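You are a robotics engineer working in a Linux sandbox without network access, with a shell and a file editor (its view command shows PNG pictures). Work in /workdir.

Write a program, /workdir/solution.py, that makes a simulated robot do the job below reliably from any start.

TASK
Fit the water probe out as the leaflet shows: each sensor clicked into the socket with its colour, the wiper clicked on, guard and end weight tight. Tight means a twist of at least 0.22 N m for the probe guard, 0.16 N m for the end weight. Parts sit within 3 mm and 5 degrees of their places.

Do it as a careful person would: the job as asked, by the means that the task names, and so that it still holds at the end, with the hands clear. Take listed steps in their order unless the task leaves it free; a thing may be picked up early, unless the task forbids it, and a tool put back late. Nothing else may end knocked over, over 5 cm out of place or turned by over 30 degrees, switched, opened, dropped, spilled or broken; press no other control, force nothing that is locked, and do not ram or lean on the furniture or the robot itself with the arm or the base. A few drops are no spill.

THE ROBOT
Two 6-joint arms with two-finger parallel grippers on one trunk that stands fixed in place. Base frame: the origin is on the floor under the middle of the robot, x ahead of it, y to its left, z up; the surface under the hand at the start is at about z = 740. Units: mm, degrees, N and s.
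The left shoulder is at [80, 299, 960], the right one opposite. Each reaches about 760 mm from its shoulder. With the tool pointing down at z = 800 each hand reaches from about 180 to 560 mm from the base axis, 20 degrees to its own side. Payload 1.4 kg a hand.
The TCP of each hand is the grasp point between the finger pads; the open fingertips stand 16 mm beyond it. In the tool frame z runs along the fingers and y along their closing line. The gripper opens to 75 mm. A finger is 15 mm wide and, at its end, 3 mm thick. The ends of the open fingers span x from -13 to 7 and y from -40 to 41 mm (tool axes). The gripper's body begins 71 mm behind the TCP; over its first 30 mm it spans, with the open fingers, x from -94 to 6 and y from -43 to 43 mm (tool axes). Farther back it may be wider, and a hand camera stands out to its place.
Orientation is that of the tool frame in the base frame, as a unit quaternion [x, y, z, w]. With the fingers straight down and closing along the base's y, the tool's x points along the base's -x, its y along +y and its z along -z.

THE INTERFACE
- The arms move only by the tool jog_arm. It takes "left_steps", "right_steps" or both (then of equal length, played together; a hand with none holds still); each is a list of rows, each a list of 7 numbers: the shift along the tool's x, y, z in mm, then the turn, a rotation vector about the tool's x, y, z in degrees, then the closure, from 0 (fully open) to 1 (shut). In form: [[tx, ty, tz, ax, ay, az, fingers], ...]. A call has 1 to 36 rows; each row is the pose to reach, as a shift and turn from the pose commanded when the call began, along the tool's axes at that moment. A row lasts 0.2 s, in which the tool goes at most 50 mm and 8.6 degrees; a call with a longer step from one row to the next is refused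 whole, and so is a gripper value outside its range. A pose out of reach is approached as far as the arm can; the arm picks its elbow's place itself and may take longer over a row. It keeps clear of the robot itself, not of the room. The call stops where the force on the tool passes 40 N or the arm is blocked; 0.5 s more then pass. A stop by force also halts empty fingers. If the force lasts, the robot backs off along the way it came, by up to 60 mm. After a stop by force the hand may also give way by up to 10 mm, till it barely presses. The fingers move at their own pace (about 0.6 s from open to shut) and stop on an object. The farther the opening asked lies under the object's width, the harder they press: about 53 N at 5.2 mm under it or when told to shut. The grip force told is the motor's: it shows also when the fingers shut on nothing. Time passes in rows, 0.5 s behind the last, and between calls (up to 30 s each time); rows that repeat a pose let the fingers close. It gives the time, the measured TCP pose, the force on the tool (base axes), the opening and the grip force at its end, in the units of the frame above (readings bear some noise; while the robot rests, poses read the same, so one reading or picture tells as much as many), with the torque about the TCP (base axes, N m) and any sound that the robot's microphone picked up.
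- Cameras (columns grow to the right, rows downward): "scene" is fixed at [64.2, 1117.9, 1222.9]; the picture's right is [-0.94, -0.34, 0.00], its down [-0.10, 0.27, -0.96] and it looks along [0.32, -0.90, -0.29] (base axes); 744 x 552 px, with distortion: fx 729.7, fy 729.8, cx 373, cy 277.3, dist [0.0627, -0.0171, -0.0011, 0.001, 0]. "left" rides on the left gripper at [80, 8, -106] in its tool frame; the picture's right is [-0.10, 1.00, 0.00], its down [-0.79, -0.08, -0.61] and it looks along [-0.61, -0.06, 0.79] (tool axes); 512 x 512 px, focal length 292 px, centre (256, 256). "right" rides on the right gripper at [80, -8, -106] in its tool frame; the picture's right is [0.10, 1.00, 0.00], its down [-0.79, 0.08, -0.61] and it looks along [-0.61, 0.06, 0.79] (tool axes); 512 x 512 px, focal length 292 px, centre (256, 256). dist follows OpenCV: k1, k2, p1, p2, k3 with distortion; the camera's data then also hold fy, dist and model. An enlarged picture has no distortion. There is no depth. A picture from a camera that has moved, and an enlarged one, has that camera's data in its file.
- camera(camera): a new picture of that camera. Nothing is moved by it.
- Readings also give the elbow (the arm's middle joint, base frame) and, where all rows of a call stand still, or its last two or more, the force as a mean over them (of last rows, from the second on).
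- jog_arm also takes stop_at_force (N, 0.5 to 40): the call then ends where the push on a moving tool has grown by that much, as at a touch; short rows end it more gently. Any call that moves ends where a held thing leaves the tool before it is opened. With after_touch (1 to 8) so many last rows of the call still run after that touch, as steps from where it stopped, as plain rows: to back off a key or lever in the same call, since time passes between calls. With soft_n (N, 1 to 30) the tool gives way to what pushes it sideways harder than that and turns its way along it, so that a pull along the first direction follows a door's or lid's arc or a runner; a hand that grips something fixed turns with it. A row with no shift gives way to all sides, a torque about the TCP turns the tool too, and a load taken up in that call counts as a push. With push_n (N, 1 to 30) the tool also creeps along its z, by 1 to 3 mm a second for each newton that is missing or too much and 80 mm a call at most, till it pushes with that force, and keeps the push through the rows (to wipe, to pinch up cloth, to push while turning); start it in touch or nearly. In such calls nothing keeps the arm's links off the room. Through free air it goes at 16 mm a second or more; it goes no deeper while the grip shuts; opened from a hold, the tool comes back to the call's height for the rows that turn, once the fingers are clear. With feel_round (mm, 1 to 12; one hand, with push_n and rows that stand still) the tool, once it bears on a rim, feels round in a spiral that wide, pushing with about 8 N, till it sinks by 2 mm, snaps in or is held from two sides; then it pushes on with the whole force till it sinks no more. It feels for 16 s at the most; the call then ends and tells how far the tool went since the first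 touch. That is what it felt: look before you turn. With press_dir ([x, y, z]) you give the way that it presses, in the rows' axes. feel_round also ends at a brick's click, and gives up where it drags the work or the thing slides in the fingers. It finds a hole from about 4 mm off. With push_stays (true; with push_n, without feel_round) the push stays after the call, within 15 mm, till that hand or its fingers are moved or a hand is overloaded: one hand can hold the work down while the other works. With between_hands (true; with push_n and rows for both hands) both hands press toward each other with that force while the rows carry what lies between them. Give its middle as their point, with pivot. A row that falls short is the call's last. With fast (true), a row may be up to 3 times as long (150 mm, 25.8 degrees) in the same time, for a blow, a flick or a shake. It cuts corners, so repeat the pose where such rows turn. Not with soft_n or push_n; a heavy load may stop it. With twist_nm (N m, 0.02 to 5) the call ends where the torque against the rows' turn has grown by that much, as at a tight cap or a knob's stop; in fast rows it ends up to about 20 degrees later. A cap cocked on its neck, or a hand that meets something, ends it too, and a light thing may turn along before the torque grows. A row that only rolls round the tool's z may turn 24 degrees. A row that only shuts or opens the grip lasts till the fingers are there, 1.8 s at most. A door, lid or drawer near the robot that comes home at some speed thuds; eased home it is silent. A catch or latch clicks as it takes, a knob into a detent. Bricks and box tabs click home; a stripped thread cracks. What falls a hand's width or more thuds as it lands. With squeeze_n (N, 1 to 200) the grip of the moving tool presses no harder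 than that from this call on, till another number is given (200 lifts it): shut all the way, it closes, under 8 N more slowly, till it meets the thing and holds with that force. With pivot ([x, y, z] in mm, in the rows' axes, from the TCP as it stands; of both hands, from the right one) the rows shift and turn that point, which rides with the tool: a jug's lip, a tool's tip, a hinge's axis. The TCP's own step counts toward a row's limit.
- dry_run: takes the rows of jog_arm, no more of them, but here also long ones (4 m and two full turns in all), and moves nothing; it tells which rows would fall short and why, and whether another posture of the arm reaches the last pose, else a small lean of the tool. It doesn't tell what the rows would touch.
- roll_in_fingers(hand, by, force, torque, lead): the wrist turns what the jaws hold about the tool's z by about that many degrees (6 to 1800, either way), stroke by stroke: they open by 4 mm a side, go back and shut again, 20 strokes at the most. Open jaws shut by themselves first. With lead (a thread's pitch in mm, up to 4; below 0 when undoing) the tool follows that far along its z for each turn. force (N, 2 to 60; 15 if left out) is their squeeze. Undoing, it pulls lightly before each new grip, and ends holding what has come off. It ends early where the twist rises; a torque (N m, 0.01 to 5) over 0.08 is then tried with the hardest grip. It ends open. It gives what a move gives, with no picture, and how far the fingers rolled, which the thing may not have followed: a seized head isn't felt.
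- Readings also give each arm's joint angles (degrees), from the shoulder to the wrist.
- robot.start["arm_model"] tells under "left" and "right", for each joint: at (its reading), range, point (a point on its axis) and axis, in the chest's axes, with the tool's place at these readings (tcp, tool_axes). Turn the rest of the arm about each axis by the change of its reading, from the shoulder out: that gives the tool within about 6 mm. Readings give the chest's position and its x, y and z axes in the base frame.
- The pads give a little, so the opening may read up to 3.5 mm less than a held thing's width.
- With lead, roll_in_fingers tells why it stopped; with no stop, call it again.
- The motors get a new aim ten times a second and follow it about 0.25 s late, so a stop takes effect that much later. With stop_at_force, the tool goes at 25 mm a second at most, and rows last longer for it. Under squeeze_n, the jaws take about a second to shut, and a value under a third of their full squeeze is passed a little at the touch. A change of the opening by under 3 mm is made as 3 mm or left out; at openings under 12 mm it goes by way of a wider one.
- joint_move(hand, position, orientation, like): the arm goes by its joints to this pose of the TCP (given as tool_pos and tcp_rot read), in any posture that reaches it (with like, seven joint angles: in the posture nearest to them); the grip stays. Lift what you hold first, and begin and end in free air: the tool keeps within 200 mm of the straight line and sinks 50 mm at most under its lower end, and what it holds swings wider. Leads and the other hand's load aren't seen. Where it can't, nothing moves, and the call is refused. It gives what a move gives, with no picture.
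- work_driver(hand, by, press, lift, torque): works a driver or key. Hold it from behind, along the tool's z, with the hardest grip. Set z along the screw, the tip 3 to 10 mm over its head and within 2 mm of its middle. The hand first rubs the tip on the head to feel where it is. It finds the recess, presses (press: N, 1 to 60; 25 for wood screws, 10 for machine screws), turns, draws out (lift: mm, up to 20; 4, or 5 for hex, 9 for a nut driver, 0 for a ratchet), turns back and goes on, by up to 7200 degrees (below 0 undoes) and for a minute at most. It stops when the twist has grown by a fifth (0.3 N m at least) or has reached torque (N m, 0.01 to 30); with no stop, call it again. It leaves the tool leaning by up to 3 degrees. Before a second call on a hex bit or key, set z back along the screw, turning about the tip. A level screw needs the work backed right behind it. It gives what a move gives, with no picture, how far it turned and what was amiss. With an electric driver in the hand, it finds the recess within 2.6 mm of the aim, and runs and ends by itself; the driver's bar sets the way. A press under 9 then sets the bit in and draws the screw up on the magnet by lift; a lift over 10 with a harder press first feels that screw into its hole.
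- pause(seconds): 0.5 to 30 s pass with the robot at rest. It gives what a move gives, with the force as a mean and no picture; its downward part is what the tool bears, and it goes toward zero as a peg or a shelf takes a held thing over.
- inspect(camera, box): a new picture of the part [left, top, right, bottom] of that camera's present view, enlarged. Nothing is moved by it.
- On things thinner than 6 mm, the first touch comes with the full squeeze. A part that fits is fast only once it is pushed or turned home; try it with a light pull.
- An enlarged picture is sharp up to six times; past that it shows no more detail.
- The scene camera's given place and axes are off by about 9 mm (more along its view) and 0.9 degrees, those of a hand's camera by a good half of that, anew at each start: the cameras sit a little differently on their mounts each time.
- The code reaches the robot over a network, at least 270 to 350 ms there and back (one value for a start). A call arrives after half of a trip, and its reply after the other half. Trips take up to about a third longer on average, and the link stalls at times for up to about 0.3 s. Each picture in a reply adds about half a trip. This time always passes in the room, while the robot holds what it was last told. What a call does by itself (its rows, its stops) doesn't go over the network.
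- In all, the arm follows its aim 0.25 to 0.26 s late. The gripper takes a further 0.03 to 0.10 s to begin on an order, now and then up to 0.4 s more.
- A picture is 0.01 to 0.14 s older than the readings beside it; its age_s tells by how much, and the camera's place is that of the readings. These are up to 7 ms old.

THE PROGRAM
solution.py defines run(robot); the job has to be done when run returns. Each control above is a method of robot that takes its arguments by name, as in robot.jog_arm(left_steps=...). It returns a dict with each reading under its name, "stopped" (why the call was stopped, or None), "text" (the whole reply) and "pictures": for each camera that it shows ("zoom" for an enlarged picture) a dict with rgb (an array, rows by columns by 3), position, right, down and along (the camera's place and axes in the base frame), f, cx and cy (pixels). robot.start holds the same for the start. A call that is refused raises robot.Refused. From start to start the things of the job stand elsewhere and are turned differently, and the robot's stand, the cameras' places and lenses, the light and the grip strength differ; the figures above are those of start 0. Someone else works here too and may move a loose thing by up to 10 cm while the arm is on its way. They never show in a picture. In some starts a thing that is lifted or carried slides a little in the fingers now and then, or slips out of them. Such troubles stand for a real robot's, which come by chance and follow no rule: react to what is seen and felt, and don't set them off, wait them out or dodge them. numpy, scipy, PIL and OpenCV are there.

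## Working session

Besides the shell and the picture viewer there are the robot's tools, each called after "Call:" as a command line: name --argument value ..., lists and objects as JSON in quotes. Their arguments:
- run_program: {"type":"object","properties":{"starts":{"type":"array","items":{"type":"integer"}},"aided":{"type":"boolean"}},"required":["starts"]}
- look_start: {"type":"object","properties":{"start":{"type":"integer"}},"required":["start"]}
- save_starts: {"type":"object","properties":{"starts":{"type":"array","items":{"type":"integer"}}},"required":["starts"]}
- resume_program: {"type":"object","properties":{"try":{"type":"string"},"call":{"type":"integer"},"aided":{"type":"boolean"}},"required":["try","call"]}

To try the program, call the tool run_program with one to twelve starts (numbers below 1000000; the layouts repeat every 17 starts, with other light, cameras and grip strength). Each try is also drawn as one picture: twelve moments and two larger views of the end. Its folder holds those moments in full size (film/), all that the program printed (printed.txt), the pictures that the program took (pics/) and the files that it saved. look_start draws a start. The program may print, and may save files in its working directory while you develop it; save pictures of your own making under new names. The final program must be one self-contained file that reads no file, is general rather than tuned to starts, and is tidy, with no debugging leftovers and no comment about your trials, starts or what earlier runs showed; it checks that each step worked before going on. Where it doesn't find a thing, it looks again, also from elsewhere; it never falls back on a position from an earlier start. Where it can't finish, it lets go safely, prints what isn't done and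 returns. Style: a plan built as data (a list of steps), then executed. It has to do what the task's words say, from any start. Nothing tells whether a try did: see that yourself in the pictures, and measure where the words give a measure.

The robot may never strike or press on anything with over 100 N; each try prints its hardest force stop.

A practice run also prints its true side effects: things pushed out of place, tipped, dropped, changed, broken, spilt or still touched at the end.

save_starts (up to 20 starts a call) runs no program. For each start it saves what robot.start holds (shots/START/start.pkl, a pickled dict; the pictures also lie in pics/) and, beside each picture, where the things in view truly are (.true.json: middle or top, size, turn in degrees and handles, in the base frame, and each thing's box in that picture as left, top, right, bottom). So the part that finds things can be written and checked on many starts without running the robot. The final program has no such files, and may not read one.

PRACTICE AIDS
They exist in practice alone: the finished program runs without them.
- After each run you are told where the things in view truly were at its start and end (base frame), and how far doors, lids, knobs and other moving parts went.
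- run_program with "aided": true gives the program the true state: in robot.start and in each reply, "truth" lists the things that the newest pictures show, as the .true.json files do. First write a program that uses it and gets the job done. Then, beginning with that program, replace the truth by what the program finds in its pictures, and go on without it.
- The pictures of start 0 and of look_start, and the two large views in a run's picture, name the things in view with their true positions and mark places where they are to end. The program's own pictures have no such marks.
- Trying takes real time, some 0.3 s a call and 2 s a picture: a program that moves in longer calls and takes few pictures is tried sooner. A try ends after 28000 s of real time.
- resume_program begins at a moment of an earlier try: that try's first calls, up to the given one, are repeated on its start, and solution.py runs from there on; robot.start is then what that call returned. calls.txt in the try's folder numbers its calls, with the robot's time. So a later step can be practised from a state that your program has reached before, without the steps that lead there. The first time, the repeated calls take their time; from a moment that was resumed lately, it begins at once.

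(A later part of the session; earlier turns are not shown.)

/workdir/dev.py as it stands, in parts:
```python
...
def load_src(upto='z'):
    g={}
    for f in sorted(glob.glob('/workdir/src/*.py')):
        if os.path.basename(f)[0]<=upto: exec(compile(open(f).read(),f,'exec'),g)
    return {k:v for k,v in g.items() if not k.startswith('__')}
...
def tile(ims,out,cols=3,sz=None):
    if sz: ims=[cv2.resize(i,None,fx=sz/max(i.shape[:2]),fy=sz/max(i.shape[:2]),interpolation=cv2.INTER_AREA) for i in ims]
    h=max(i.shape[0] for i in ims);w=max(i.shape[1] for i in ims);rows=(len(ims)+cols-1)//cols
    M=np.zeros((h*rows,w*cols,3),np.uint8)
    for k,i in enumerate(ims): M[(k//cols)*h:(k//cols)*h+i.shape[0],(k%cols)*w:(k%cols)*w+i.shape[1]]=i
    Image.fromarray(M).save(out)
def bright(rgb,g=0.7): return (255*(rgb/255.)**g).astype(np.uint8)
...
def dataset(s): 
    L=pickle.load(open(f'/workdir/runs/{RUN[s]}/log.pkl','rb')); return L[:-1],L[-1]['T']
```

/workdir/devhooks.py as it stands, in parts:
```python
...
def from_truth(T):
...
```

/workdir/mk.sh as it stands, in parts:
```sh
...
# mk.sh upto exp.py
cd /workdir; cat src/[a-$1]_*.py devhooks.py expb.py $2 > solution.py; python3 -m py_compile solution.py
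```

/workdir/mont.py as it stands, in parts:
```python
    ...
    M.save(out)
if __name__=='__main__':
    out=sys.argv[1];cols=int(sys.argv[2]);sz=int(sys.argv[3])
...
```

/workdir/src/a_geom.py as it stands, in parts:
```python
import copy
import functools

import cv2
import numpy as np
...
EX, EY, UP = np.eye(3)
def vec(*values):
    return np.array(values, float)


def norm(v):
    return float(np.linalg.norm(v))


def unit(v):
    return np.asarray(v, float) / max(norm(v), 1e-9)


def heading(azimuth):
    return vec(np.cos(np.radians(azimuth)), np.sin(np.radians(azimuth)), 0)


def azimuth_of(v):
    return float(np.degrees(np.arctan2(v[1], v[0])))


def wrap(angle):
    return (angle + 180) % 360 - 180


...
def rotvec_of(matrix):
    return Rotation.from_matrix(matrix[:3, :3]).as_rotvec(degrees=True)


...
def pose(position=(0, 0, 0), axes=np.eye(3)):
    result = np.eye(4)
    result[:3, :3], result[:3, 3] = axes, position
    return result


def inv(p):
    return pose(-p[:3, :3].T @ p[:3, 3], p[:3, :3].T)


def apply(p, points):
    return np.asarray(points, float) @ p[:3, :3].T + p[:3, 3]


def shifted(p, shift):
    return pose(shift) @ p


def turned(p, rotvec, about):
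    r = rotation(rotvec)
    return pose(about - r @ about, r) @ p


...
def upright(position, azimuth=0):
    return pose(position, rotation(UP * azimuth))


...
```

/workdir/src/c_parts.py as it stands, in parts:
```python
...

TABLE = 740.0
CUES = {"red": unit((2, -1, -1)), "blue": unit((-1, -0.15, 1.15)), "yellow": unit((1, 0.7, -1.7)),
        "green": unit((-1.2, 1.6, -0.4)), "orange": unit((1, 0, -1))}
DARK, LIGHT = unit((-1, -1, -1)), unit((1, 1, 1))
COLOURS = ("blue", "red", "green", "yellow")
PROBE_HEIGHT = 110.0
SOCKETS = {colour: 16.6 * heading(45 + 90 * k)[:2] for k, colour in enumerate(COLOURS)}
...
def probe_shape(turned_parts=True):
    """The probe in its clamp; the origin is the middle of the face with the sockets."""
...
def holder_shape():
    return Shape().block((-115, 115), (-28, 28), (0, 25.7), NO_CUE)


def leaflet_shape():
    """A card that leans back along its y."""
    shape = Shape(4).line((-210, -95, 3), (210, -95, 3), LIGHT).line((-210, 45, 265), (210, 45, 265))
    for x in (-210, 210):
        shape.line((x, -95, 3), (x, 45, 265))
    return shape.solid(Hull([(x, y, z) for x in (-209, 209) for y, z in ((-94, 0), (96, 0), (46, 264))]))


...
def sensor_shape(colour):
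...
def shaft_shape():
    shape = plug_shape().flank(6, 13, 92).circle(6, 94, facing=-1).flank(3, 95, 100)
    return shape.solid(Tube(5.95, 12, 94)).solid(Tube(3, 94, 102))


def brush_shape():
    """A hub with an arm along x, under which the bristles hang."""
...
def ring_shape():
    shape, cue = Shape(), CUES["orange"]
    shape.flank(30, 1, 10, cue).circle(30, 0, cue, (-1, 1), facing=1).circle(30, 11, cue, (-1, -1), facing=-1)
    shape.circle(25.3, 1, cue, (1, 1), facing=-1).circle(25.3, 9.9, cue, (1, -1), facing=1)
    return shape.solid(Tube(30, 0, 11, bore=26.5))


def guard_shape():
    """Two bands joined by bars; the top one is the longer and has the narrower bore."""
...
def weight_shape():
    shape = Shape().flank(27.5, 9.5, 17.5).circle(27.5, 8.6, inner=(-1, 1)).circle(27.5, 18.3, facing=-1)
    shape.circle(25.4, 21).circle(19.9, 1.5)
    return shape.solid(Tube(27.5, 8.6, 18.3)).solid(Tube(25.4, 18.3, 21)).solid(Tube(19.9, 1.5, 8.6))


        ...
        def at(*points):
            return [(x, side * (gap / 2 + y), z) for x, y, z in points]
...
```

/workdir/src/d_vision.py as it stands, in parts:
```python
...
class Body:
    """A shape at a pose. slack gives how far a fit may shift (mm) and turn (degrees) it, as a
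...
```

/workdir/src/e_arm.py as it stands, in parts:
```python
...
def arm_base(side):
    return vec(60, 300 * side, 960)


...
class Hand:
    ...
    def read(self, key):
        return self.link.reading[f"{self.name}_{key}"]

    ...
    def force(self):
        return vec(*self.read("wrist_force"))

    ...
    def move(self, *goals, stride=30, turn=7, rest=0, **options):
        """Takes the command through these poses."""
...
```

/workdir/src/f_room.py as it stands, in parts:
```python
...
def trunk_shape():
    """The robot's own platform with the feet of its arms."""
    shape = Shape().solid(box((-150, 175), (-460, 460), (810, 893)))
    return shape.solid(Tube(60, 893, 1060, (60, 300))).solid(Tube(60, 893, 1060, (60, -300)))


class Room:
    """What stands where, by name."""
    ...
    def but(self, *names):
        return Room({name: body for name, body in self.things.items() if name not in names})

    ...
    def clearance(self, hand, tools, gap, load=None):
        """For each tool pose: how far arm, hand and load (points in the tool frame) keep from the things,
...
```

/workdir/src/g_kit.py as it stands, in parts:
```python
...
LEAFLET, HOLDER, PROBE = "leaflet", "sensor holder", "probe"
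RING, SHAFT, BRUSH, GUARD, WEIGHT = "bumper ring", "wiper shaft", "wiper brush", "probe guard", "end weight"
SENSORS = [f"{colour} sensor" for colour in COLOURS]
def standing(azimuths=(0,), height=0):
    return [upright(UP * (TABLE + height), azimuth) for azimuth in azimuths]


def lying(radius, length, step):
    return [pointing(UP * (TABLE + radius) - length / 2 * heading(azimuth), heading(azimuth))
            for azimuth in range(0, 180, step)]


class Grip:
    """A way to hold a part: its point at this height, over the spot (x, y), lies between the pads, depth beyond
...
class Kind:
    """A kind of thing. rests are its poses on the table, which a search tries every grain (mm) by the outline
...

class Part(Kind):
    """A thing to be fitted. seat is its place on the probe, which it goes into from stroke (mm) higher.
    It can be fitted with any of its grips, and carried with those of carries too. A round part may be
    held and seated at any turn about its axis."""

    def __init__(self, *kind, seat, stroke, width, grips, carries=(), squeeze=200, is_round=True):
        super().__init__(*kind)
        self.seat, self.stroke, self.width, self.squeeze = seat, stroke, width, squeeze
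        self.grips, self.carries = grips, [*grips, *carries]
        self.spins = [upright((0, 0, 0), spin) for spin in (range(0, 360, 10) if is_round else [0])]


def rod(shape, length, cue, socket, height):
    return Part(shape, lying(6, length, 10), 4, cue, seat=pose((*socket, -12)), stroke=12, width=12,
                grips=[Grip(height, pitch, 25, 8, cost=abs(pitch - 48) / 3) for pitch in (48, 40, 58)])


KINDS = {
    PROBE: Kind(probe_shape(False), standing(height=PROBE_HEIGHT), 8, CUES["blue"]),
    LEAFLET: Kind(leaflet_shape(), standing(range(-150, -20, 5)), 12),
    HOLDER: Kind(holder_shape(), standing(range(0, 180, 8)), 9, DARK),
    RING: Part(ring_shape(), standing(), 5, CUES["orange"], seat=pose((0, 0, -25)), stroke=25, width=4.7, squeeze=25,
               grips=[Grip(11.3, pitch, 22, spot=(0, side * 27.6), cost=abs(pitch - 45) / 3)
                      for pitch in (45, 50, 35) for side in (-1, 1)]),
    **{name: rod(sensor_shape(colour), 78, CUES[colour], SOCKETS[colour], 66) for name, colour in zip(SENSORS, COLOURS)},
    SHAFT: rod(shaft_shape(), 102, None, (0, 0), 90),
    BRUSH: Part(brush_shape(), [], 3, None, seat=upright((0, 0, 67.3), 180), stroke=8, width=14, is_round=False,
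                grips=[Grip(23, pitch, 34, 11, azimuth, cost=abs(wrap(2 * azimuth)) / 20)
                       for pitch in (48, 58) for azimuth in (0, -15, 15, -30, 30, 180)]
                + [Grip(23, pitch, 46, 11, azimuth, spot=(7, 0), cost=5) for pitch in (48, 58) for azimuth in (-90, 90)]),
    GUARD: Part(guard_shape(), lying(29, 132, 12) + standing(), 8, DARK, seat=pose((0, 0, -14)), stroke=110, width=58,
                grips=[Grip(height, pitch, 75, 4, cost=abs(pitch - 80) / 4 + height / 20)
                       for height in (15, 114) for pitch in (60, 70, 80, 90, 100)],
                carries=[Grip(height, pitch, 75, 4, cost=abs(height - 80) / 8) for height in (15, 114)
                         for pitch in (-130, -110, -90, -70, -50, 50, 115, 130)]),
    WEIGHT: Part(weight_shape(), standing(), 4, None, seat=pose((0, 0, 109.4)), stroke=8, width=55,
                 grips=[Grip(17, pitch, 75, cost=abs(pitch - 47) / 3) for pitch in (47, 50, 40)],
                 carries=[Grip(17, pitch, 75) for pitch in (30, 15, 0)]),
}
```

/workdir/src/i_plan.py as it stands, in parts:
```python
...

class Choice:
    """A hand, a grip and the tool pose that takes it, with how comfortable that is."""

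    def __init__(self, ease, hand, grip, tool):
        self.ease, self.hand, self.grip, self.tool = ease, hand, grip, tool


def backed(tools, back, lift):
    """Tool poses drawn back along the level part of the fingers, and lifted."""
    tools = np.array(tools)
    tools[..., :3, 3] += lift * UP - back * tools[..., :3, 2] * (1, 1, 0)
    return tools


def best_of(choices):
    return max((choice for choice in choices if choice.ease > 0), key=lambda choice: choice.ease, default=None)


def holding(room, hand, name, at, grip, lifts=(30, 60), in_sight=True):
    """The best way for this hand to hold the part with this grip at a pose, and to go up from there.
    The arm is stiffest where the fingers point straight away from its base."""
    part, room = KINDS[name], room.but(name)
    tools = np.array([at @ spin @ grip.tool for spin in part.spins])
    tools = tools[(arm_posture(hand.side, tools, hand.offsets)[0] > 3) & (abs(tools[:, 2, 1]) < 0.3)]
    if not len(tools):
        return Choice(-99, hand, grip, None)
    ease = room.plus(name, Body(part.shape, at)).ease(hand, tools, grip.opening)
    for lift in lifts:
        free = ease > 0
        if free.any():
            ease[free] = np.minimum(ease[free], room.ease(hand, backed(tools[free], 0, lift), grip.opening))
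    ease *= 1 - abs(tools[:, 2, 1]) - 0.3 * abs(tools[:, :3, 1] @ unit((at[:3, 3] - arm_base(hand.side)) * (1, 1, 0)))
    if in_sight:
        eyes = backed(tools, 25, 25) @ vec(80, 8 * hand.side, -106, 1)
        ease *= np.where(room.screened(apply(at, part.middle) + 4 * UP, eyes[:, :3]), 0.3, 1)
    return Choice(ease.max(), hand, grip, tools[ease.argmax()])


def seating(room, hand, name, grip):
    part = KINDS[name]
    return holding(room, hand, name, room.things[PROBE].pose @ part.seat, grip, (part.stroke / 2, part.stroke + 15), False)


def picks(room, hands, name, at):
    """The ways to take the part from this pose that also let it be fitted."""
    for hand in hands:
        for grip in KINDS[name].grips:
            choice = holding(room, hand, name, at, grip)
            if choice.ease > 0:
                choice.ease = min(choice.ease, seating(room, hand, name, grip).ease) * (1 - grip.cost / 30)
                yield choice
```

```bash
cd /workdir && cp -r src src_bak3 && python3 - <<'E'
s=open('src/g_kit.py').read()
a=s.index('class Part(Kind):')
s=s[:a]+'''class Part(Kind):
    """A thing to be fitted. seat is its place on the probe. On its way down it enters something narrow at each of
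    the gates (mm above the seat), and it is let down to rest (mm above the seat) without force.
    It can be fitted with any of its grips, and carried with those of carries too. A round part may be
    held and seated at any turn about its axis."""

    def __init__(self, *kind, seat, gates, rest, grips, carries=(), squeeze=200, is_round=True):
        super().__init__(*kind)
        self.seat, self.gates, self.rest, self.squeeze = seat, gates, rest, squeeze
        self.grips, self.carries, self.is_round = grips, [*grips, *carries], is_round
        self.spins = [upright((0, 0, 0), spin) for spin in (range(0, 360, 10) if is_round else [0])]


class Screw(Part):
    """A part that is screwed home with one of its wrenches (grips) till the twist (N m) is reached."""

    def __init__(self, *kind, twist, wrenches, **part):
        super().__init__(*kind, **part)
        self.twist, self.wrenches = twist, wrenches


def rod(shape, length, cue, socket, height, gates):
    return Part(shape, lying(6, length, 10), 4, cue, seat=pose((*socket, -12)), gates=gates, rest=3,
                grips=[Grip(height, pitch, 25, 8, cost=abs(pitch - 48) / 3) for pitch in (48, 40, 58)])


KINDS = {
    PROBE: Kind(probe_shape(False), standing(height=PROBE_HEIGHT), 8, CUES["blue"]),
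    LEAFLET: Kind(leaflet_shape(), standing(range(-150, -20, 5)), 12),
    HOLDER: Kind(holder_shape(), standing(range(0, 180, 8)), 9, DARK),
    RING: Part(ring_shape(), standing(), 5, CUES["orange"], seat=pose((0, 0, -25)), gates=[25], rest=20.5, squeeze=25,
               grips=[Grip(11.3, pitch, 22, spot=(0, side * 27.6), cost=abs(pitch - 45) / 1.5)
                      for pitch in (45, 50, 54, 35) for side in (-1, 1)]),
    **{name: rod(sensor_shape(colour), 78, CUES[colour], SOCKETS[colour], 66, [12])
       for name, colour in zip(SENSORS, COLOURS)},
    SHAFT: rod(shaft_shape(), 102, None, (0, 0), 90, [78, 12]),
    BRUSH: Part(brush_shape(), [], 3, None, seat=upright((0, 0, 67.3), 180), gates=[8], rest=3, is_round=False,
                grips=[Grip(23, pitch, 34, 11, azimuth, cost=abs(wrap(2 * azimuth)) / 20)
                       for pitch in (48, 58) for azimuth in (0, -15, 15, -30, 30, 180)]
                + [Grip(23, pitch, 46, 11, azimuth, spot=(7, 0), cost=5) for pitch in (48, 58) for azimuth in (-90, 90)]),
    GUARD: Screw(guard_shape(), lying(29, 132, 12) + standing(), 8, DARK, seat=pose((0, 0, -14)), gates=[110, 80, 14],
                 rest=6, twist=0.22, wrenches=[Grip(15, 80, 75, 4), Grip(114, 75, 75, 4, cost=6)],
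                 grips=[Grip(height, pitch, 75, 4, cost=abs(pitch - 80) / 4 + height / 20)
                        for height in (15, 114) for pitch in (60, 70, 80, 90, 100)],
                 carries=[Grip(height, pitch, 75, 4, cost=abs(height - 80) / 8) for height in (15, 114)
                          for pitch in (-130, -110, -90, -70, -50, 50, 115, 130)]),
    WEIGHT: Screw(weight_shape(), standing(), 4, None, seat=pose((0, 0, 109.4)), gates=[10], rest=6, twist=0.16,
                  wrenches=[Grip(19, 70, 75, 8), Grip(19, 80, 75, 8, cost=1), Grip(19, 60, 75, 9, cost=2)],
                  grips=[Grip(17, pitch, 75, cost=abs(pitch - 47) / 3) for pitch in (47, 52, 40)],
                  carries=[Grip(17, pitch, 75) for pitch in (30, 15, 0)]),
}
'''
open('src/g_kit.py','w').write(s)

s=open('src/i_plan.py').read()
a=s.index('def seating(')
s=s[:a]+'''def seating(room, hand, name, grip):
    part = KINDS[name]
    lowest = room.things[PROBE].pose @ part.seat @ pose((0, 0, part.rest if name == RING else 0))
    return holding(room, hand, name, lowest, grip, (part.gates[0] / 2, part.gates[0] + 20), False)


def picks(room, hands, name, at, seatings):
    """The ways to take the part from this pose that also let it be fitted. seatings caches the latter."""
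    for hand in hands:
        for grip in KINDS[name].grips:
            if (hand, grip) not in seatings:
                seatings[hand, grip] = seating(room, hand, name, grip).ease
            if seatings[hand, grip] > 0:
                choice = holding(room, hand, name, at, grip)
                choice.ease = min(choice.ease, seatings[hand, grip]) * (1 - grip.cost / 30)
                yield choice


def free_places(room, name, at):
    """Poses on the table near this one, turned every way, in which the part keeps clear of the other things."""
    part, others = KINDS[name], room.others(name)
    middle = apply(at, part.middle)
    inward = unit((vec(380, middle[1] * 0.6, 0) - middle) * (1, 1, 0))
    for distance, azimuths in ((0, [0]), (60, (0, -70, 70)), (120, (0, -50, 50))):
        for shift in (distance * heading(azimuth_of(inward) + azimuth) for azimuth in azimuths):
            for turn in range(-180, 180, 30) if not part.is_round or at[2, 2] < 0.5 else [0]:
                place = shifted(turned(at, turn * UP, middle), shift)
                skin = apply(place, part.shape.skin())
                if skin[:, 0].min() > TABLE_EDGE and all(
                        body.shape.distance(apply(inv(body.pose), skin)).min() > 30 for body in others):
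                    yield place, distance / 15 + abs(turn) / 60


def stagings(room, hands, name, at, seatings):
    """The ways to carry the part to a pose on the table from which it can be taken to be fitted."""
    part = KINDS[name]
    carries = [holding(room, hand, name, at, grip) for hand in hands for grip in part.carries]
    carries = [carry for carry in carries if carry.ease > 0]
    for place, effort in free_places(room, name, at):
        onward = best_of(picks(room, hands, name, place, seatings))
        for carry in carries if onward else ():
            tools = [shifted(place @ inv(at) @ carry.tool, lift * UP) for lift in (0, 30, 60)]
            ease = room.but(name).ease(carry.hand, tools, carry.grip.opening).min()
            ease = min(ease, carry.ease, 1.4 * onward.ease) * (1 - (carry.grip.cost + effort) / 40)
            yield Choice(ease, carry.hand, carry.grip, carry.tool, place)


def sweeps(room, hands, name, working):
    """The ways to screw the part home: each with the tool pose at which a stroke begins, and the stroke's angle."""
    part, room = KINDS[name], room.but(name)
    seat = (room.things[PROBE].pose @ part.seat)[:3, 3]
    for hand in hands:
        for grip in part.wrenches:
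            ahead = azimuth_of(seat - arm_base(hand.side))
            tools = np.array([upright(seat, ahead + turn) @ grip.tool for turn in range(55, -56, -5)])
            free = np.minimum(room.ease(hand, tools, 75), room.ease(hand, backed(tools, 0, part.rest), 75)) > 16
            edges = np.flatnonzero(np.diff(np.r_[0, free, 0]))
            for first, end in zip(edges[::2], edges[1::2]):
                angle = 5 * (end - 1 - first)
                ease = angle - 40 - 5 * grip.cost + 15 * (hand is working)
                yield Choice(ease, hand, grip, tools[first], angle)
'''
s=s.replace('''    """A hand, a grip and the tool pose that takes it, with how comfortable that is."""

    def __init__(self, ease, hand, grip, tool):
        self.ease, self.hand, self.grip, self.tool = ease, hand, grip, tool''','''    """A hand, a grip and the tool pose that takes it, with how comfortable that is and where it is to lead."""

    def __init__(self, ease, hand, grip, tool, goal=None):
        self.ease, self.hand, self.grip, self.tool, self.goal = ease, hand, grip, tool, goal''')
open('src/i_plan.py','w').write(s)
s=open('src/c_parts.py').read()
s=s.replace("TABLE = 740.0\n","TABLE, TABLE_EDGE = 740.0, 260.0\n")
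open('src/c_parts.py','w').write(s)
E
cat > t_plan.py <<'E'
from dev import *
import time
G=load_src('i'); exec(open('devhooks.py').read().split("TN=")[1].join(["TN=",""]),G); globals().update(G)
class H:
    def __init__(s,side): s.side=side; s.offsets=np.array([0,.3,.5,1.5,1.5,2,0,0]); s.name='LR'[side<0]
hands=[H(1),H(-1)]
def room_of(s):
    L,T=dataset(s); R=Room({'trunk':Body(trunk_shape(),pose()),PROBE:Body(probe_shape(),L[0]['probe']),**from_truth(T)})
    return R
if __name__=='__main__':
  for s in range(17):
    R=room_of(s); out=[]; t0=time.time()
    for n in (RING,*sorted(SENSORS,key=lambda n:-norm((R.things[PROBE].pose@KINDS[n].seat)[:3,3]-arm_base(1))),SHAFT,BRUSH,GUARD,WEIGHT):
        sc={}; at=R.things[n].pose; c=best_of(picks(R,hands,n,at,sc)); K=KINDS[n]
        out.append(n.split()[n not in SENSORS][:3]+':'+(f'{c.hand.name}{K.grips.index(c.grip)}/{c.ease:.0f}' if c else '--'))
        if not c or c.ease<10:
            d=best_of(stagings(R,hands,n,at,sc)); out.append(f'({d.hand.name}{K.carries.index(d.grip)}/{d.ease:.0f} d{norm(apply(d.goal,K.middle)-apply(at,K.middle)):.0f} t{rotvec_of(d.goal@inv(at))[2]:.0f})' if d else '(XX)')
        if n in (GUARD,WEIGHT):
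            w=best_of(sweeps(R,hands,n,c and c.hand)); out.append(f'[{w.hand.name}{K.wrenches.index(w.grip)} {w.goal}]' if w else '[XX]')
        R.things[n]=Body(K.shape,R.things[PROBE].pose@K.seat)
    print(s,*out,round(time.time()-t0,1))
E
python3 t_plan.py; python3 -c "
from dev import *
for s in range(17):
    L,T=dataset(s); print(s,*[(k.split()[-1][:4],*map(int,T[k]['centre'][:2])) for k in ('bumper ring','probe guard','end weight','sensor holder')],int(T['probe guard']['yaw']))"
```

```text
0 rin:-- (XX) gre:L1/27 yel:L0/23 red:L0/23 blu:L0/14 sha:L0/22 bru:R11/23 gua:R2/20 [R0 110] wei:R0/30 [R0 110] 1.2
1 rin:-- (XX) gre:L0/30 yel:L0/25 red:L0/26 blu:L0/14 sha:R0/22 bru:L2/21 gua:R7/17 [R0 110] wei:R0/30 [R0 110] 1.2
2 rin:-- (XX) gre:L0/30 yel:L0/24 red:L0/28 blu:L0/15 sha:L0/21 bru:L13/22 gua:R2/18 [R0 110] wei:L0/30 [L0 110] 1.1
3 rin:-- (XX) gre:L0/30 yel:L0/25 red:L0/27 blu:L0/14 sha:R1/22 bru:R11/22 gua:-- (XX) [L0 110] wei:L0/30 [L0 110] 1.4
4 rin:-- (XX) gre:L0/30 yel:L0/23 red:L0/29 blu:L0/15 sha:L0/22 bru:L13/22 gua:R3/17 [R0 110] wei:R1/27 [R0 110] 1.1
5 rin:-- (XX) gre:L1/27 yel:L0/23 red:L1/26 blu:L0/15 sha:L1/23 bru:L4/22 gua:-- (XX) [L0 110] wei:L0/30 [L0 110] 1.3
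6 rin:-- (XX) gre:L0/26 yel:L0/24 red:L0/27 blu:R0/15 sha:R0/22 bru:L4/24 gua:L5/7 (R20/21 d60 t-90) [L0 110] wei:R0/30 [R0 110] 3.3
7 rin:-- (XX) gre:L0/30 yel:L0/24 red:L0/28 blu:L0/14 sha:L0/22 bru:R11/23 gua:R3/14 [R0 110] wei:L0/30 [L0 110] 1.1
8 rin:-- (XX) gre:L1/26 yel:L0/24 red:L0/25 blu:L0/14 sha:L0/21 bru:R11/23 gua:-- (R20/21 d0 t-60) [L0 110] wei:R0/30 [R0 110] 3.5
9 rin:-- (XX) gre:L0/28 yel:L0/23 red:L0/23 blu:L0/15 sha:L1/23 bru:L4/20 gua:-- (R21/21 d60 t90) [L0 110] wei:R1/27 [R0 110] 3.2
10 rin:-- (XX) gre:L0/28 yel:L0/24 red:L0/24 blu:L0/14 sha:L0/21 bru:L2/20 gua:-- (L21/18 d60 t-120) [R0 80] wei:L2/27 [L0 110] 1.5
11 rin:-- (XX) gre:L0/30 yel:L2/22 red:L0/27 blu:L0/14 sha:R0/22 bru:L15/21 gua:-- (R21/17 d120 t-60) [L0 110] wei:R2/25 [R0 110] 1.7
12 rin:-- (XX) gre:L0/29 yel:L2/22 red:L0/27 blu:R0/15 sha:R0/22 bru:L10/23 gua:R3/12 [R0 110] wei:R0/27 [R0 110] 1.1
13 rin:-- (XX) gre:L0/30 yel:L0/24 red:L0/28 blu:L0/15 sha:L1/22 bru:L4/22 gua:R3/12 [R0 110] wei:R0/30 [R0 110] 1.2
14 rin:-- (XX) gre:L0/28 yel:L0/24 red:L0/27 blu:L0/14 sha:L1/21 bru:L4/23 gua:L7/15 [L1 110] wei:L0/22 [L0 110] 1.0
15 rin:-- (XX) gre:L0/27 yel:L0/23 red:L0/29 blu:L0/15 sha:L0/22 bru:L4/23 gua:-- (R16/18 d120 t0) [L0 110] wei:L1/28 [L0 110] 1.4
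16 rin:-- (XX) gre:L0/27 yel:L2/22 red:L0/27 blu:R0/15 sha:R0/22 bru:L10/24 gua:R2/21 [R0 110] wei:R0/30 [R0 110] 0.9
0 ('ring', 564, 150) ('guar', 498, -343) ('weig', 432, -19) ('hold', 382, 234) -101
1 ('ring', 406, -75) ('guar', 328, -255) ('weig', 666, -392) ('hold', 547, 171) 126
2 ('ring', 405, -366) ('guar', 535, -234) ('weig', 439, -75) ('hold', 551, 223) -64
3 ('ring', 357, -27) ('guar', 627, -101) ('weig', 450, -197) ('hold', 496, 163) 145
4 ('ring', 523, -282) ('guar', 540, -150) ('weig', 657, -3) ('hold', 479, 171) 82
5 ('ring', 458, -236) ('guar', 618, 14) ('weig', 491, -87) ('hold', 420, 204) 42
6 ('ring', 664, 9) ('guar', 489, -191) ('weig', 525, -362) ('hold', 453, 166) -167
7 ('ring', 422, -287) ('guar', 592, -256) ('weig', 380, -189) ('hold', 481, 205) 77
8 ('ring', 401, 19) ('guar', 360, -226) ('weig', 560, -245) ('hold', 415, 222) 165
9 ('ring', 387, -39) ('guar', 550, -159) ('weig', 622, 64) ('hold', 393, 211) -170
10 ('ring', 528, 7) ('guar', 556, 227) ('weig', 512, 433) ('hold', 338, 515) -156
11 ('ring', 686, -13) ('guar', 526, -207) ('weig', 420, -316) ('hold', 498, 222) 173
12 ('ring', 451, -437) ('guar', 602, -227) ('weig', 447, -314) ('hold', 456, 172) 50
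13 ('ring', 342, 104) ('guar', 601, -195) ('weig', 623, -9) ('hold', 496, 251) 76
14 ('ring', 624, 99) ('guar', 568, 272) ('weig', 318, 211) ('hold', 394, 515) 107
15 ('ring', 580, -181) ('guar', 611, -53) ('weig', 371, -285) ('hold', 485, 291) 21
16 ('ring', 603, -249) ('guar', 424, -241) ('weig', 527, -431) ('hold', 450, 194) 57
```

```bash
cd /workdir && python3 - <<'E'
s=open('src/i_plan.py').read()
s=s.replace('pose((0, 0, part.rest if name == RING else 0))','pose((0, 0, part.let_go))')
open('src/i_plan.py','w').write(s)
s=open('src/g_kit.py').read()
s=s.replace('''the gates (mm above the seat), and it is let down to rest (mm above the seat) without force.''','''the gates, it is let down to rest without force, and the fingers leave it at let_go (all in mm above the seat).''')
s=s.replace('''rest, grips, carries=(), squeeze=200, is_round=True):''','''rest, grips, carries=(), let_go=0, squeeze=200, is_round=True):''')
s=s.replace('''self.seat, self.gates, self.rest, self.squeeze = seat, gates, rest, squeeze''','''self.seat, self.gates, self.rest, self.let_go, self.squeeze = seat, gates, rest, let_go, squeeze''')
s=s.replace('''gates=[25], rest=20.5, squeeze=25,
               grips''','''gates=[25], rest=21, let_go=22,
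               squeeze=25, grips''')
s=s.replace('''
                      for pitch in (45, 50, 54, 35)''','''
                                  for pitch in (45, 50, 54, 35)''')
open('src/g_kit.py','w').write(s)
E
cat > t_g.py <<'E'
from t_plan import *
for s in (3,5):
    R=room_of(s); n=GUARD; K=KINDS[n]; at=R.things[n].pose
    for m in (RING,*SENSORS,SHAFT,BRUSH): R.things[m]=Body(KINDS[m].shape,R.things[PROBE].pose@KINDS[m].seat)
    print(s,R.things[PROBE].pose[:3,3],apply(at,K.middle),azimuth_of(at[:3,2]))
    for h in hands:
        print(h.name,[(k,round(c.ease)) for k,g in enumerate(K.carries) for c in [holding(R,h,n,at,g)] if c.ease>-50])
    P=list(free_places(R,n,at)); sc={}
    print(len(P),sum(best_of(picks(R,hands,n,p,sc)) is not None for p,_ in P))
E
python3 t_g.py
```

```text
3 [505.22 -45.79 850.  ] [ 627. -101.  769.] 145.0
L [(22, -6)]
R [(5, -16), (14, -5), (21, -2), (22, -7), (23, -18)]
2 1
5 [510.15 105.38 850.  ] [618.  14. 769.] 42.00000000000001
L []
R [(16, 15), (17, 27)]
0 0
```

```bash
cd /workdir && cat > t_g.py <<'E'
from t_plan import *
for s in (3,):
  for fitted in ((),(RING,*SENSORS,SHAFT,BRUSH)):
    R=room_of(s); n=GUARD; K=KINDS[n]; at=R.things[n].pose
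    for m in fitted: R.things[m]=Body(KINDS[m].shape,R.things[PROBE].pose@KINDS[m].seat)
    for h in hands:
      for H in (10,20,45,66,85,106,122):
        r=[(p,round(c.ease)) for p in (-90,-80,-70,-60,-50,-42,-35,60,70,80,90) for c in [holding(R,h,n,at,Grip(H,p,75,4))] if c.ease>-10]
        if r: print(len(fitted),h.name,H,r)
E
python3 t_g.py; python3 - <<'E'
from dev import *
G=load_src('i'); globals().update(G)
L,T=dataset(3); print(T['probe guard'])
tile([bright(L[k]['rgb']) for k in (3,4)],'/tmp/o.png',1)
E
```

```text
0 L 66 [(-35, -6)]
0 L 85 [(-42, -3), (-35, -4)]
0 L 106 [(-42, -3), (-35, -3)]
0 L 122 [(-50, -3), (-42, -3), (-35, -4)]
0 R 10 [(-50, -3), (-42, -9), (-35, -3)]
0 R 20 [(-60, -2), (-50, -2), (-42, -3), (-35, -4)]
0 R 45 [(-60, -2), (-50, -4), (-42, -3), (-35, -4)]
0 R 66 [(-70, -3), (-60, -3), (-50, -4), (-42, -4), (-35, -4)]
0 R 85 [(-70, -3), (-60, -3), (-50, -3), (-42, -3), (-35, -4)]
0 R 106 [(-80, 0), (-70, -2), (-60, -2), (-50, -3), (-42, -3), (-35, -2)]
0 R 122 [(-80, 2), (-70, 3), (-60, -1), (-50, -2), (-42, -3), (-35, -3)]
7 L 66 [(-35, -6)]
7 L 85 [(-42, -3), (-35, -4)]
7 L 106 [(-42, -3), (-35, -4)]
7 L 122 [(-50, -7), (-42, -3), (-35, -4)]
7 R 10 [(-50, -3), (-42, -9), (-35, -3)]
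7 R 20 [(-60, -3), (-50, -2), (-42, -3), (-35, -4)]
7 R 45 [(-60, -2), (-50, -4), (-42, -3), (-35, -5)]
7 R 66 [(-70, -3), (-60, -3), (-50, -4), (-42, -5), (-35, -6)]
7 R 85 [(-70, -3), (-60, -3), (-50, -5), (-42, -6), (-35, -7)]
7 R 106 [(-80, -2), (-70, -3), (-60, -4), (-50, -7), (-42, -6), (-35, -6)]
7 R 122 [(-80, -2), (-70, -2), (-60, -5), (-50, -6), (-42, -6), (-35, -6)]
{'name': 'probe guard', 'centre': [627.0, -101.0, 769.0], 'size': [58.0, 58.0, 132.0], 'yaw': 145.0, 'tilt': 90, 'foot_top_z': [740.0, 798.0]}
```

View /tmp/o.png

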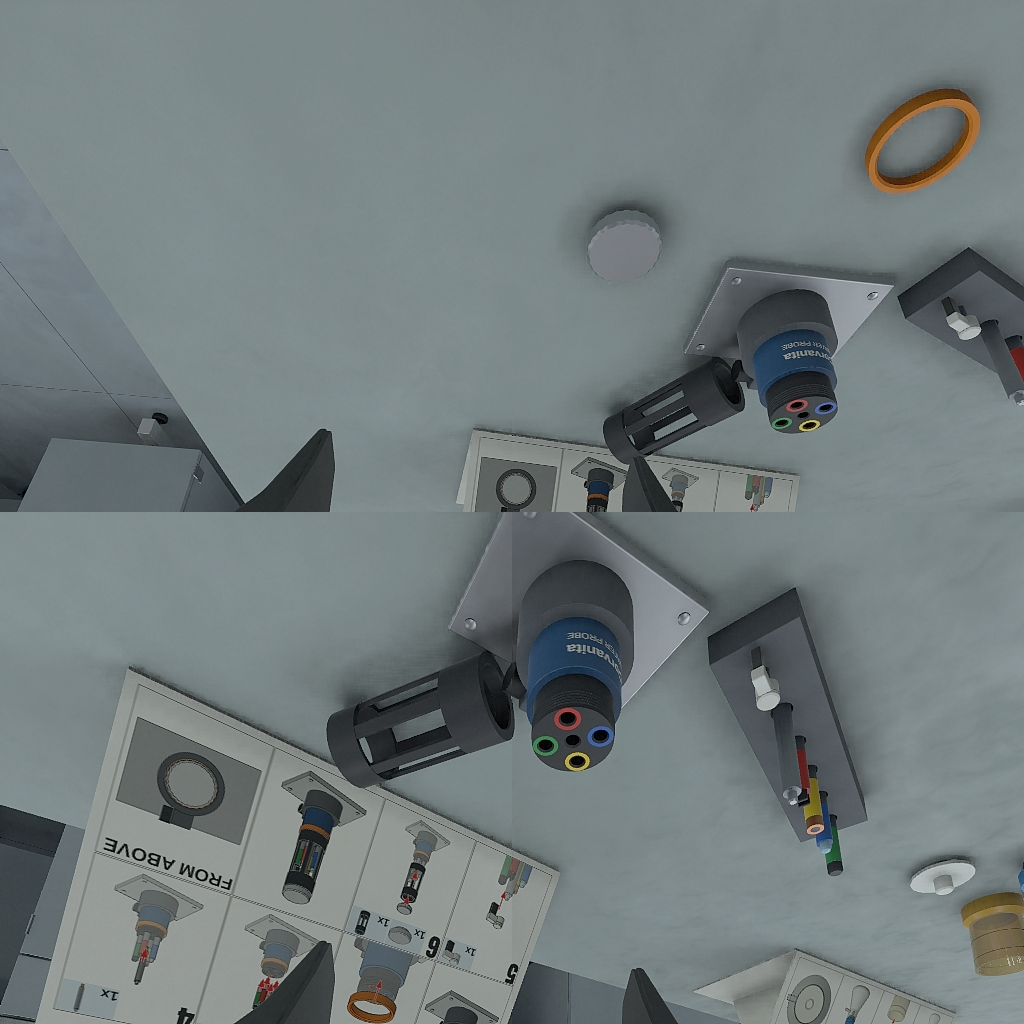

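```bash
cd /workdir && python3 - <<'E'
s=open('src/i_plan.py').read()
s=s.replace("(abs(tools[:, 2, 1]) < 0.3)]","(abs(tools[:, 2, 1]) < 0.6)]")
a=s.index('def free_places('); b=s.index('def sweeps(')
s=s[:a]+'''def free_places(room, name, at, is_bare):
    """Poses on bare table in which the part keeps clear of the other things, the handiest first,
    each with the effort of getting there."""
    part, others = KINDS[name], room.others(name)
    middle = apply(at, part.middle)
    turns = range(-180, 180, 30) if not part.is_round or at[2, 2] < 0.5 else [0]
    moves = [(norm((x, y)) / 30 + abs(turn) / 60, vec(x, y, 0), turn)
             for x in range(-300, 101, 50) for y in range(-250, 251, 50) for turn in turns]
    for effort, shift, turn in sorted(moves, key=lambda move: move[0]):
        place = shifted(turned(at, turn * UP, middle), shift)
        skin = apply(place, part.shape.skin())
        vacated = part.shape.distance(apply(inv(at), skin)) < 25
        if (is_bare(skin) | vacated).all() and all(
                body.shape.distance(apply(inv(body.pose), skin)).min() > 30 for body in others):
            yield place, effort


def stagings(room, hands, name, at, is_bare, seatings):
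    """Ways to carry the part to a pose on the table from which it can be taken to be fitted."""
    carries = [holding(room, hand, name, at, grip) for hand in hands for grip in KINDS[name].carries]
    carries = sorted((carry for carry in carries if carry.ease > 0), key=lambda carry: carry.grip.cost - carry.ease)
    for place, effort in free_places(room, name, at, is_bare) if carries else ():
        onward = best_of(picks(room, hands, name, place, seatings))
        if onward is None or onward.ease < HANDY:
            continue
        for carry in carries[:12]:
            tools = [shifted(place @ inv(at) @ carry.tool, lift * UP) for lift in (0, 30, 60)]
            ease = min(room.but(name).ease(carry.hand, tools, carry.grip.opening).min(), carry.ease, 1.4 * onward.ease)
            if ease > 0:
                yield Choice(ease * (1 - (carry.grip.cost + effort) / 50), carry.hand, carry.grip, carry.tool, place)


'''+s[b:]
s=s.replace('class Choice:','HANDY = 10\n\n\nclass Choice:')
open('src/i_plan.py','w').write(s)
s=open('src/c_parts.py').read()
s=s.replace("TABLE, TABLE_EDGE = 740.0, 260.0\n","TABLE = 740.0\n")
open('src/c_parts.py','w').write(s)
s=open('src/g_kit.py').read()
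a=s.index("                 grips=[Grip(height, pitch, 75, 4, cost=abs(pitch - 80)"); b=s.index("    WEIGHT: Screw")
s=s[:a]+'''                 grips=[Grip(height, pitch, 75, depth, cost=abs(pitch - 80) / 4 + height / 20 + depth / 2 - 2)
                        for height in (15, 114) for pitch in (60, 70, 80, 90, 100) for depth in (4, 9)],
                 carries=[Grip(height, pitch, 75, depth, cost=depth / 2) for height in (15, 114) for depth in (4, 10)
                          for pitch in (-130, -110, -90, -75, -60, -45, 50, 115, 130)]),
'''+s[b:]
open('src/g_kit.py','w').write(s)
s=open('src/a_geom.py').read()
s=s.replace("import functools\n","import functools\nimport itertools\n")
open('src/a_geom.py','w').write(s)
s=open('t_plan.py').read()
s=s.replace("best_of(stagings(R,hands,n,at,sc))","best_of(itertools.islice(stagings(R,hands,n,at,lambda p:p[:,0]>260,sc),60))")
s=s.replace("    return R\n","    if s in LF: R.things[LEAFLET]=Body(KINDS[LEAFLET].shape,upright((*LF[s][:2],740),LF[s][2]))\n    return R\n").replace("def room_of","LF={}\ndef room_of")
s=s.replace("print(s,*out","print(s,out[0],*out[7:]")
open('t_plan.py','w').write(s)
E
python3 t_plan.py; grep -ho "probe leaflet middle [^;]*" runs/01[34]*/*.txt | head -3; ls runs/013_start1
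```

```text
0 rin:L0/18 gua:R4/20 [R0 110] wei:R0/30 [R0 110] 1.5
1 rin:L0/18 gua:R14/17 [R0 110] wei:R0/30 [R0 110] 1.3
2 rin:R0/18 gua:R4/18 [R0 110] wei:L0/30 [L0 110] 1.4
3 rin:R0/18 gua:-- (XX) [L0 110] wei:L0/30 [L0 110] 1.7
4 rin:R0/18 gua:R6/17 [R0 110] wei:R1/27 [R0 110] 1.4
5 rin:R0/18 gua:-- (R28/22 d224 t0) [L0 110] wei:L0/30 [L0 110] 6.7
6 rin:L0/18 gua:L10/7 (R23/24 d50 t90) [L0 110] wei:R0/30 [R0 110] 2.8
7 rin:R0/18 gua:R6/14 [R0 110] wei:L0/30 [L0 110] 1.6
8 rin:L0/18 gua:-- (R22/23 d0 t-60) [L0 110] wei:R0/30 [R0 110] 2.7
9 rin:R0/18 gua:-- (R24/23 d0 t90) [L0 110] wei:R1/27 [R0 110] 2.7
10 rin:L1/17 gua:-- (L40/20 d50 t60) [R0 80] wei:L2/27 [L0 110] 2.3
11 rin:L4/14 gua:-- (R40/23 d50 t120) [L0 110] wei:R2/25 [R0 110] 2.5
12 rin:R0/18 gua:R6/12 [R0 110] wei:R0/27 [R0 110] 1.4
13 rin:R0/18 gua:R6/12 [R0 110] wei:R0/30 [R0 110] 1.3
14 rin:L0/18 gua:L14/15 [L1 110] wei:L0/22 [L0 110] 1.1
15 rin:R0/18 gua:-- (R27/26 d112 t0) [L0 110] wei:L1/28 [L0 110] 2.4
16 rin:R0/18 gua:R4/21 [R0 110] wei:R0/30 [R0 110] 1.4
calls.pkl
calls.txt
ck
dbg
film
film.png
log.pkl
pics
printed.txt
say.txt
solution.py
```

```bash
cd /workdir && cat > t_g.py <<'E'
from t_plan import *
s=3
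R=room_of(s); n=GUARD; K=KINDS[n]; at=R.things[n].pose
for m in (RING,*SENSORS,SHAFT,BRUSH): R.things[m]=Body(KINDS[m].shape,R.things[PROBE].pose@KINDS[m].seat)
res=[]
for h in hands:
  for H in (12,66,114,124):
    for p in (-120,-105,-90,-75,-60,-45,45,60,75,90,105,120):
      for d in (4,10,13):
        g=Grip(H,p,75,d); T=np.array([at@sp@g.tool for sp in K.spins])
        room,ht,spare=R.clearance(h,T,75)
        r2=np.min([R.but(n).clearance(h,backed(T,0,l),75)[0] for l in (30,60)],axis=0); s2=np.min([R.but(n).clearance(h,backed(T,0,l),75)[2] for l in (30,60)],axis=0)
        w=np.min([room-1,ht-.5,spare-3,r2-1,s2-3],axis=0); k=w.argmax()
        res.append((w[k],h.name,H,p,d,round(np.degrees(np.arcsin(T[k,2,1]))),*np.round([room[k],ht[k],spare[k],r2[k],s2[k]],1)))
for r in sorted(res,key=lambda r:-r[0])[:12]: print(*r[1:])
E
python3 t_g.py
```

```text
R 66 -90 13 35 8.7 3.4 16.1 21.7 9.9
R 12 -75 13 35 8.6 2.5 23.0 24.4 18.3
R 12 -60 10 25 1.5 5.0 29.8 10.3 25.3
R 66 -90 10 35 8.6 1.0 15.2 20.3 9.0
R 114 -75 13 35 1.0 2.5 56.7 1.0 55.3
R 12 -60 13 25 1.0 7.3 30.8 10.1 26.2
R 12 -60 4 25 4.6 0.3 27.7 10.2 23.4
R 12 -75 10 35 8.6 0.1 21.8 25.9 17.2
R 124 -75 13 35 0.4 2.5 55.9 8.3 55.9
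R 124 -75 10 35 -0.1 0.1 55.9 6.5 55.9
R 114 -75 10 35 -0.3 0.1 56.6 -0.3 54.7
R 114 -60 13 35 -1.0 1.7 52.9 -1.0 52.9
```

```bash
cd /workdir && python3 - <<'E'
s=open('src/g_kit.py').read()
s=s.replace("range(0, 360, 10) if is_round","range(0, 360, 5) if is_round").replace("for height in (15, 114) for depth in (4, 10)","for height in (13, 114) for depth in (4, 11)").replace("(-130, -110, -90, -75, -60, -45, 50, 115, 130)","(-130, -110, -90, -75, -67, -58, -45, 50, 115, 130)")
open('src/g_kit.py','w').write(s)
s=open('t_plan.py').read()
s=s.replace("for s in range(17):","for s in map(int,sys.argv[1:]) if sys.argv[1:] else range(17):")
open('t_plan.py','w').write(s)
E
python3 t_plan.py 3 5 12 13 7; grep -h -o "probe leaflet middle[^;]*" -r runs/01[34]*/ --include=*.txt | head -3
```

```text
3 rin:R0/18 gua:-- (R34/7 d100 t-30) [L0 110] wei:L0/30 [L0 110] 13.5
5 rin:L0/18 gua:-- (R29/22 d224 t0) [L0 110] wei:L0/30 [L0 110] 8.9
12 rin:R0/18 gua:R6/14 [R0 110] wei:R0/27 [R0 110] 2.0
13 rin:R0/18 gua:R6/13 [R0 110] wei:R0/30 [R0 110] 2.2
7 rin:R0/18 gua:R4/15 [R0 110] wei:L0/30 [L0 110] 2.3
```

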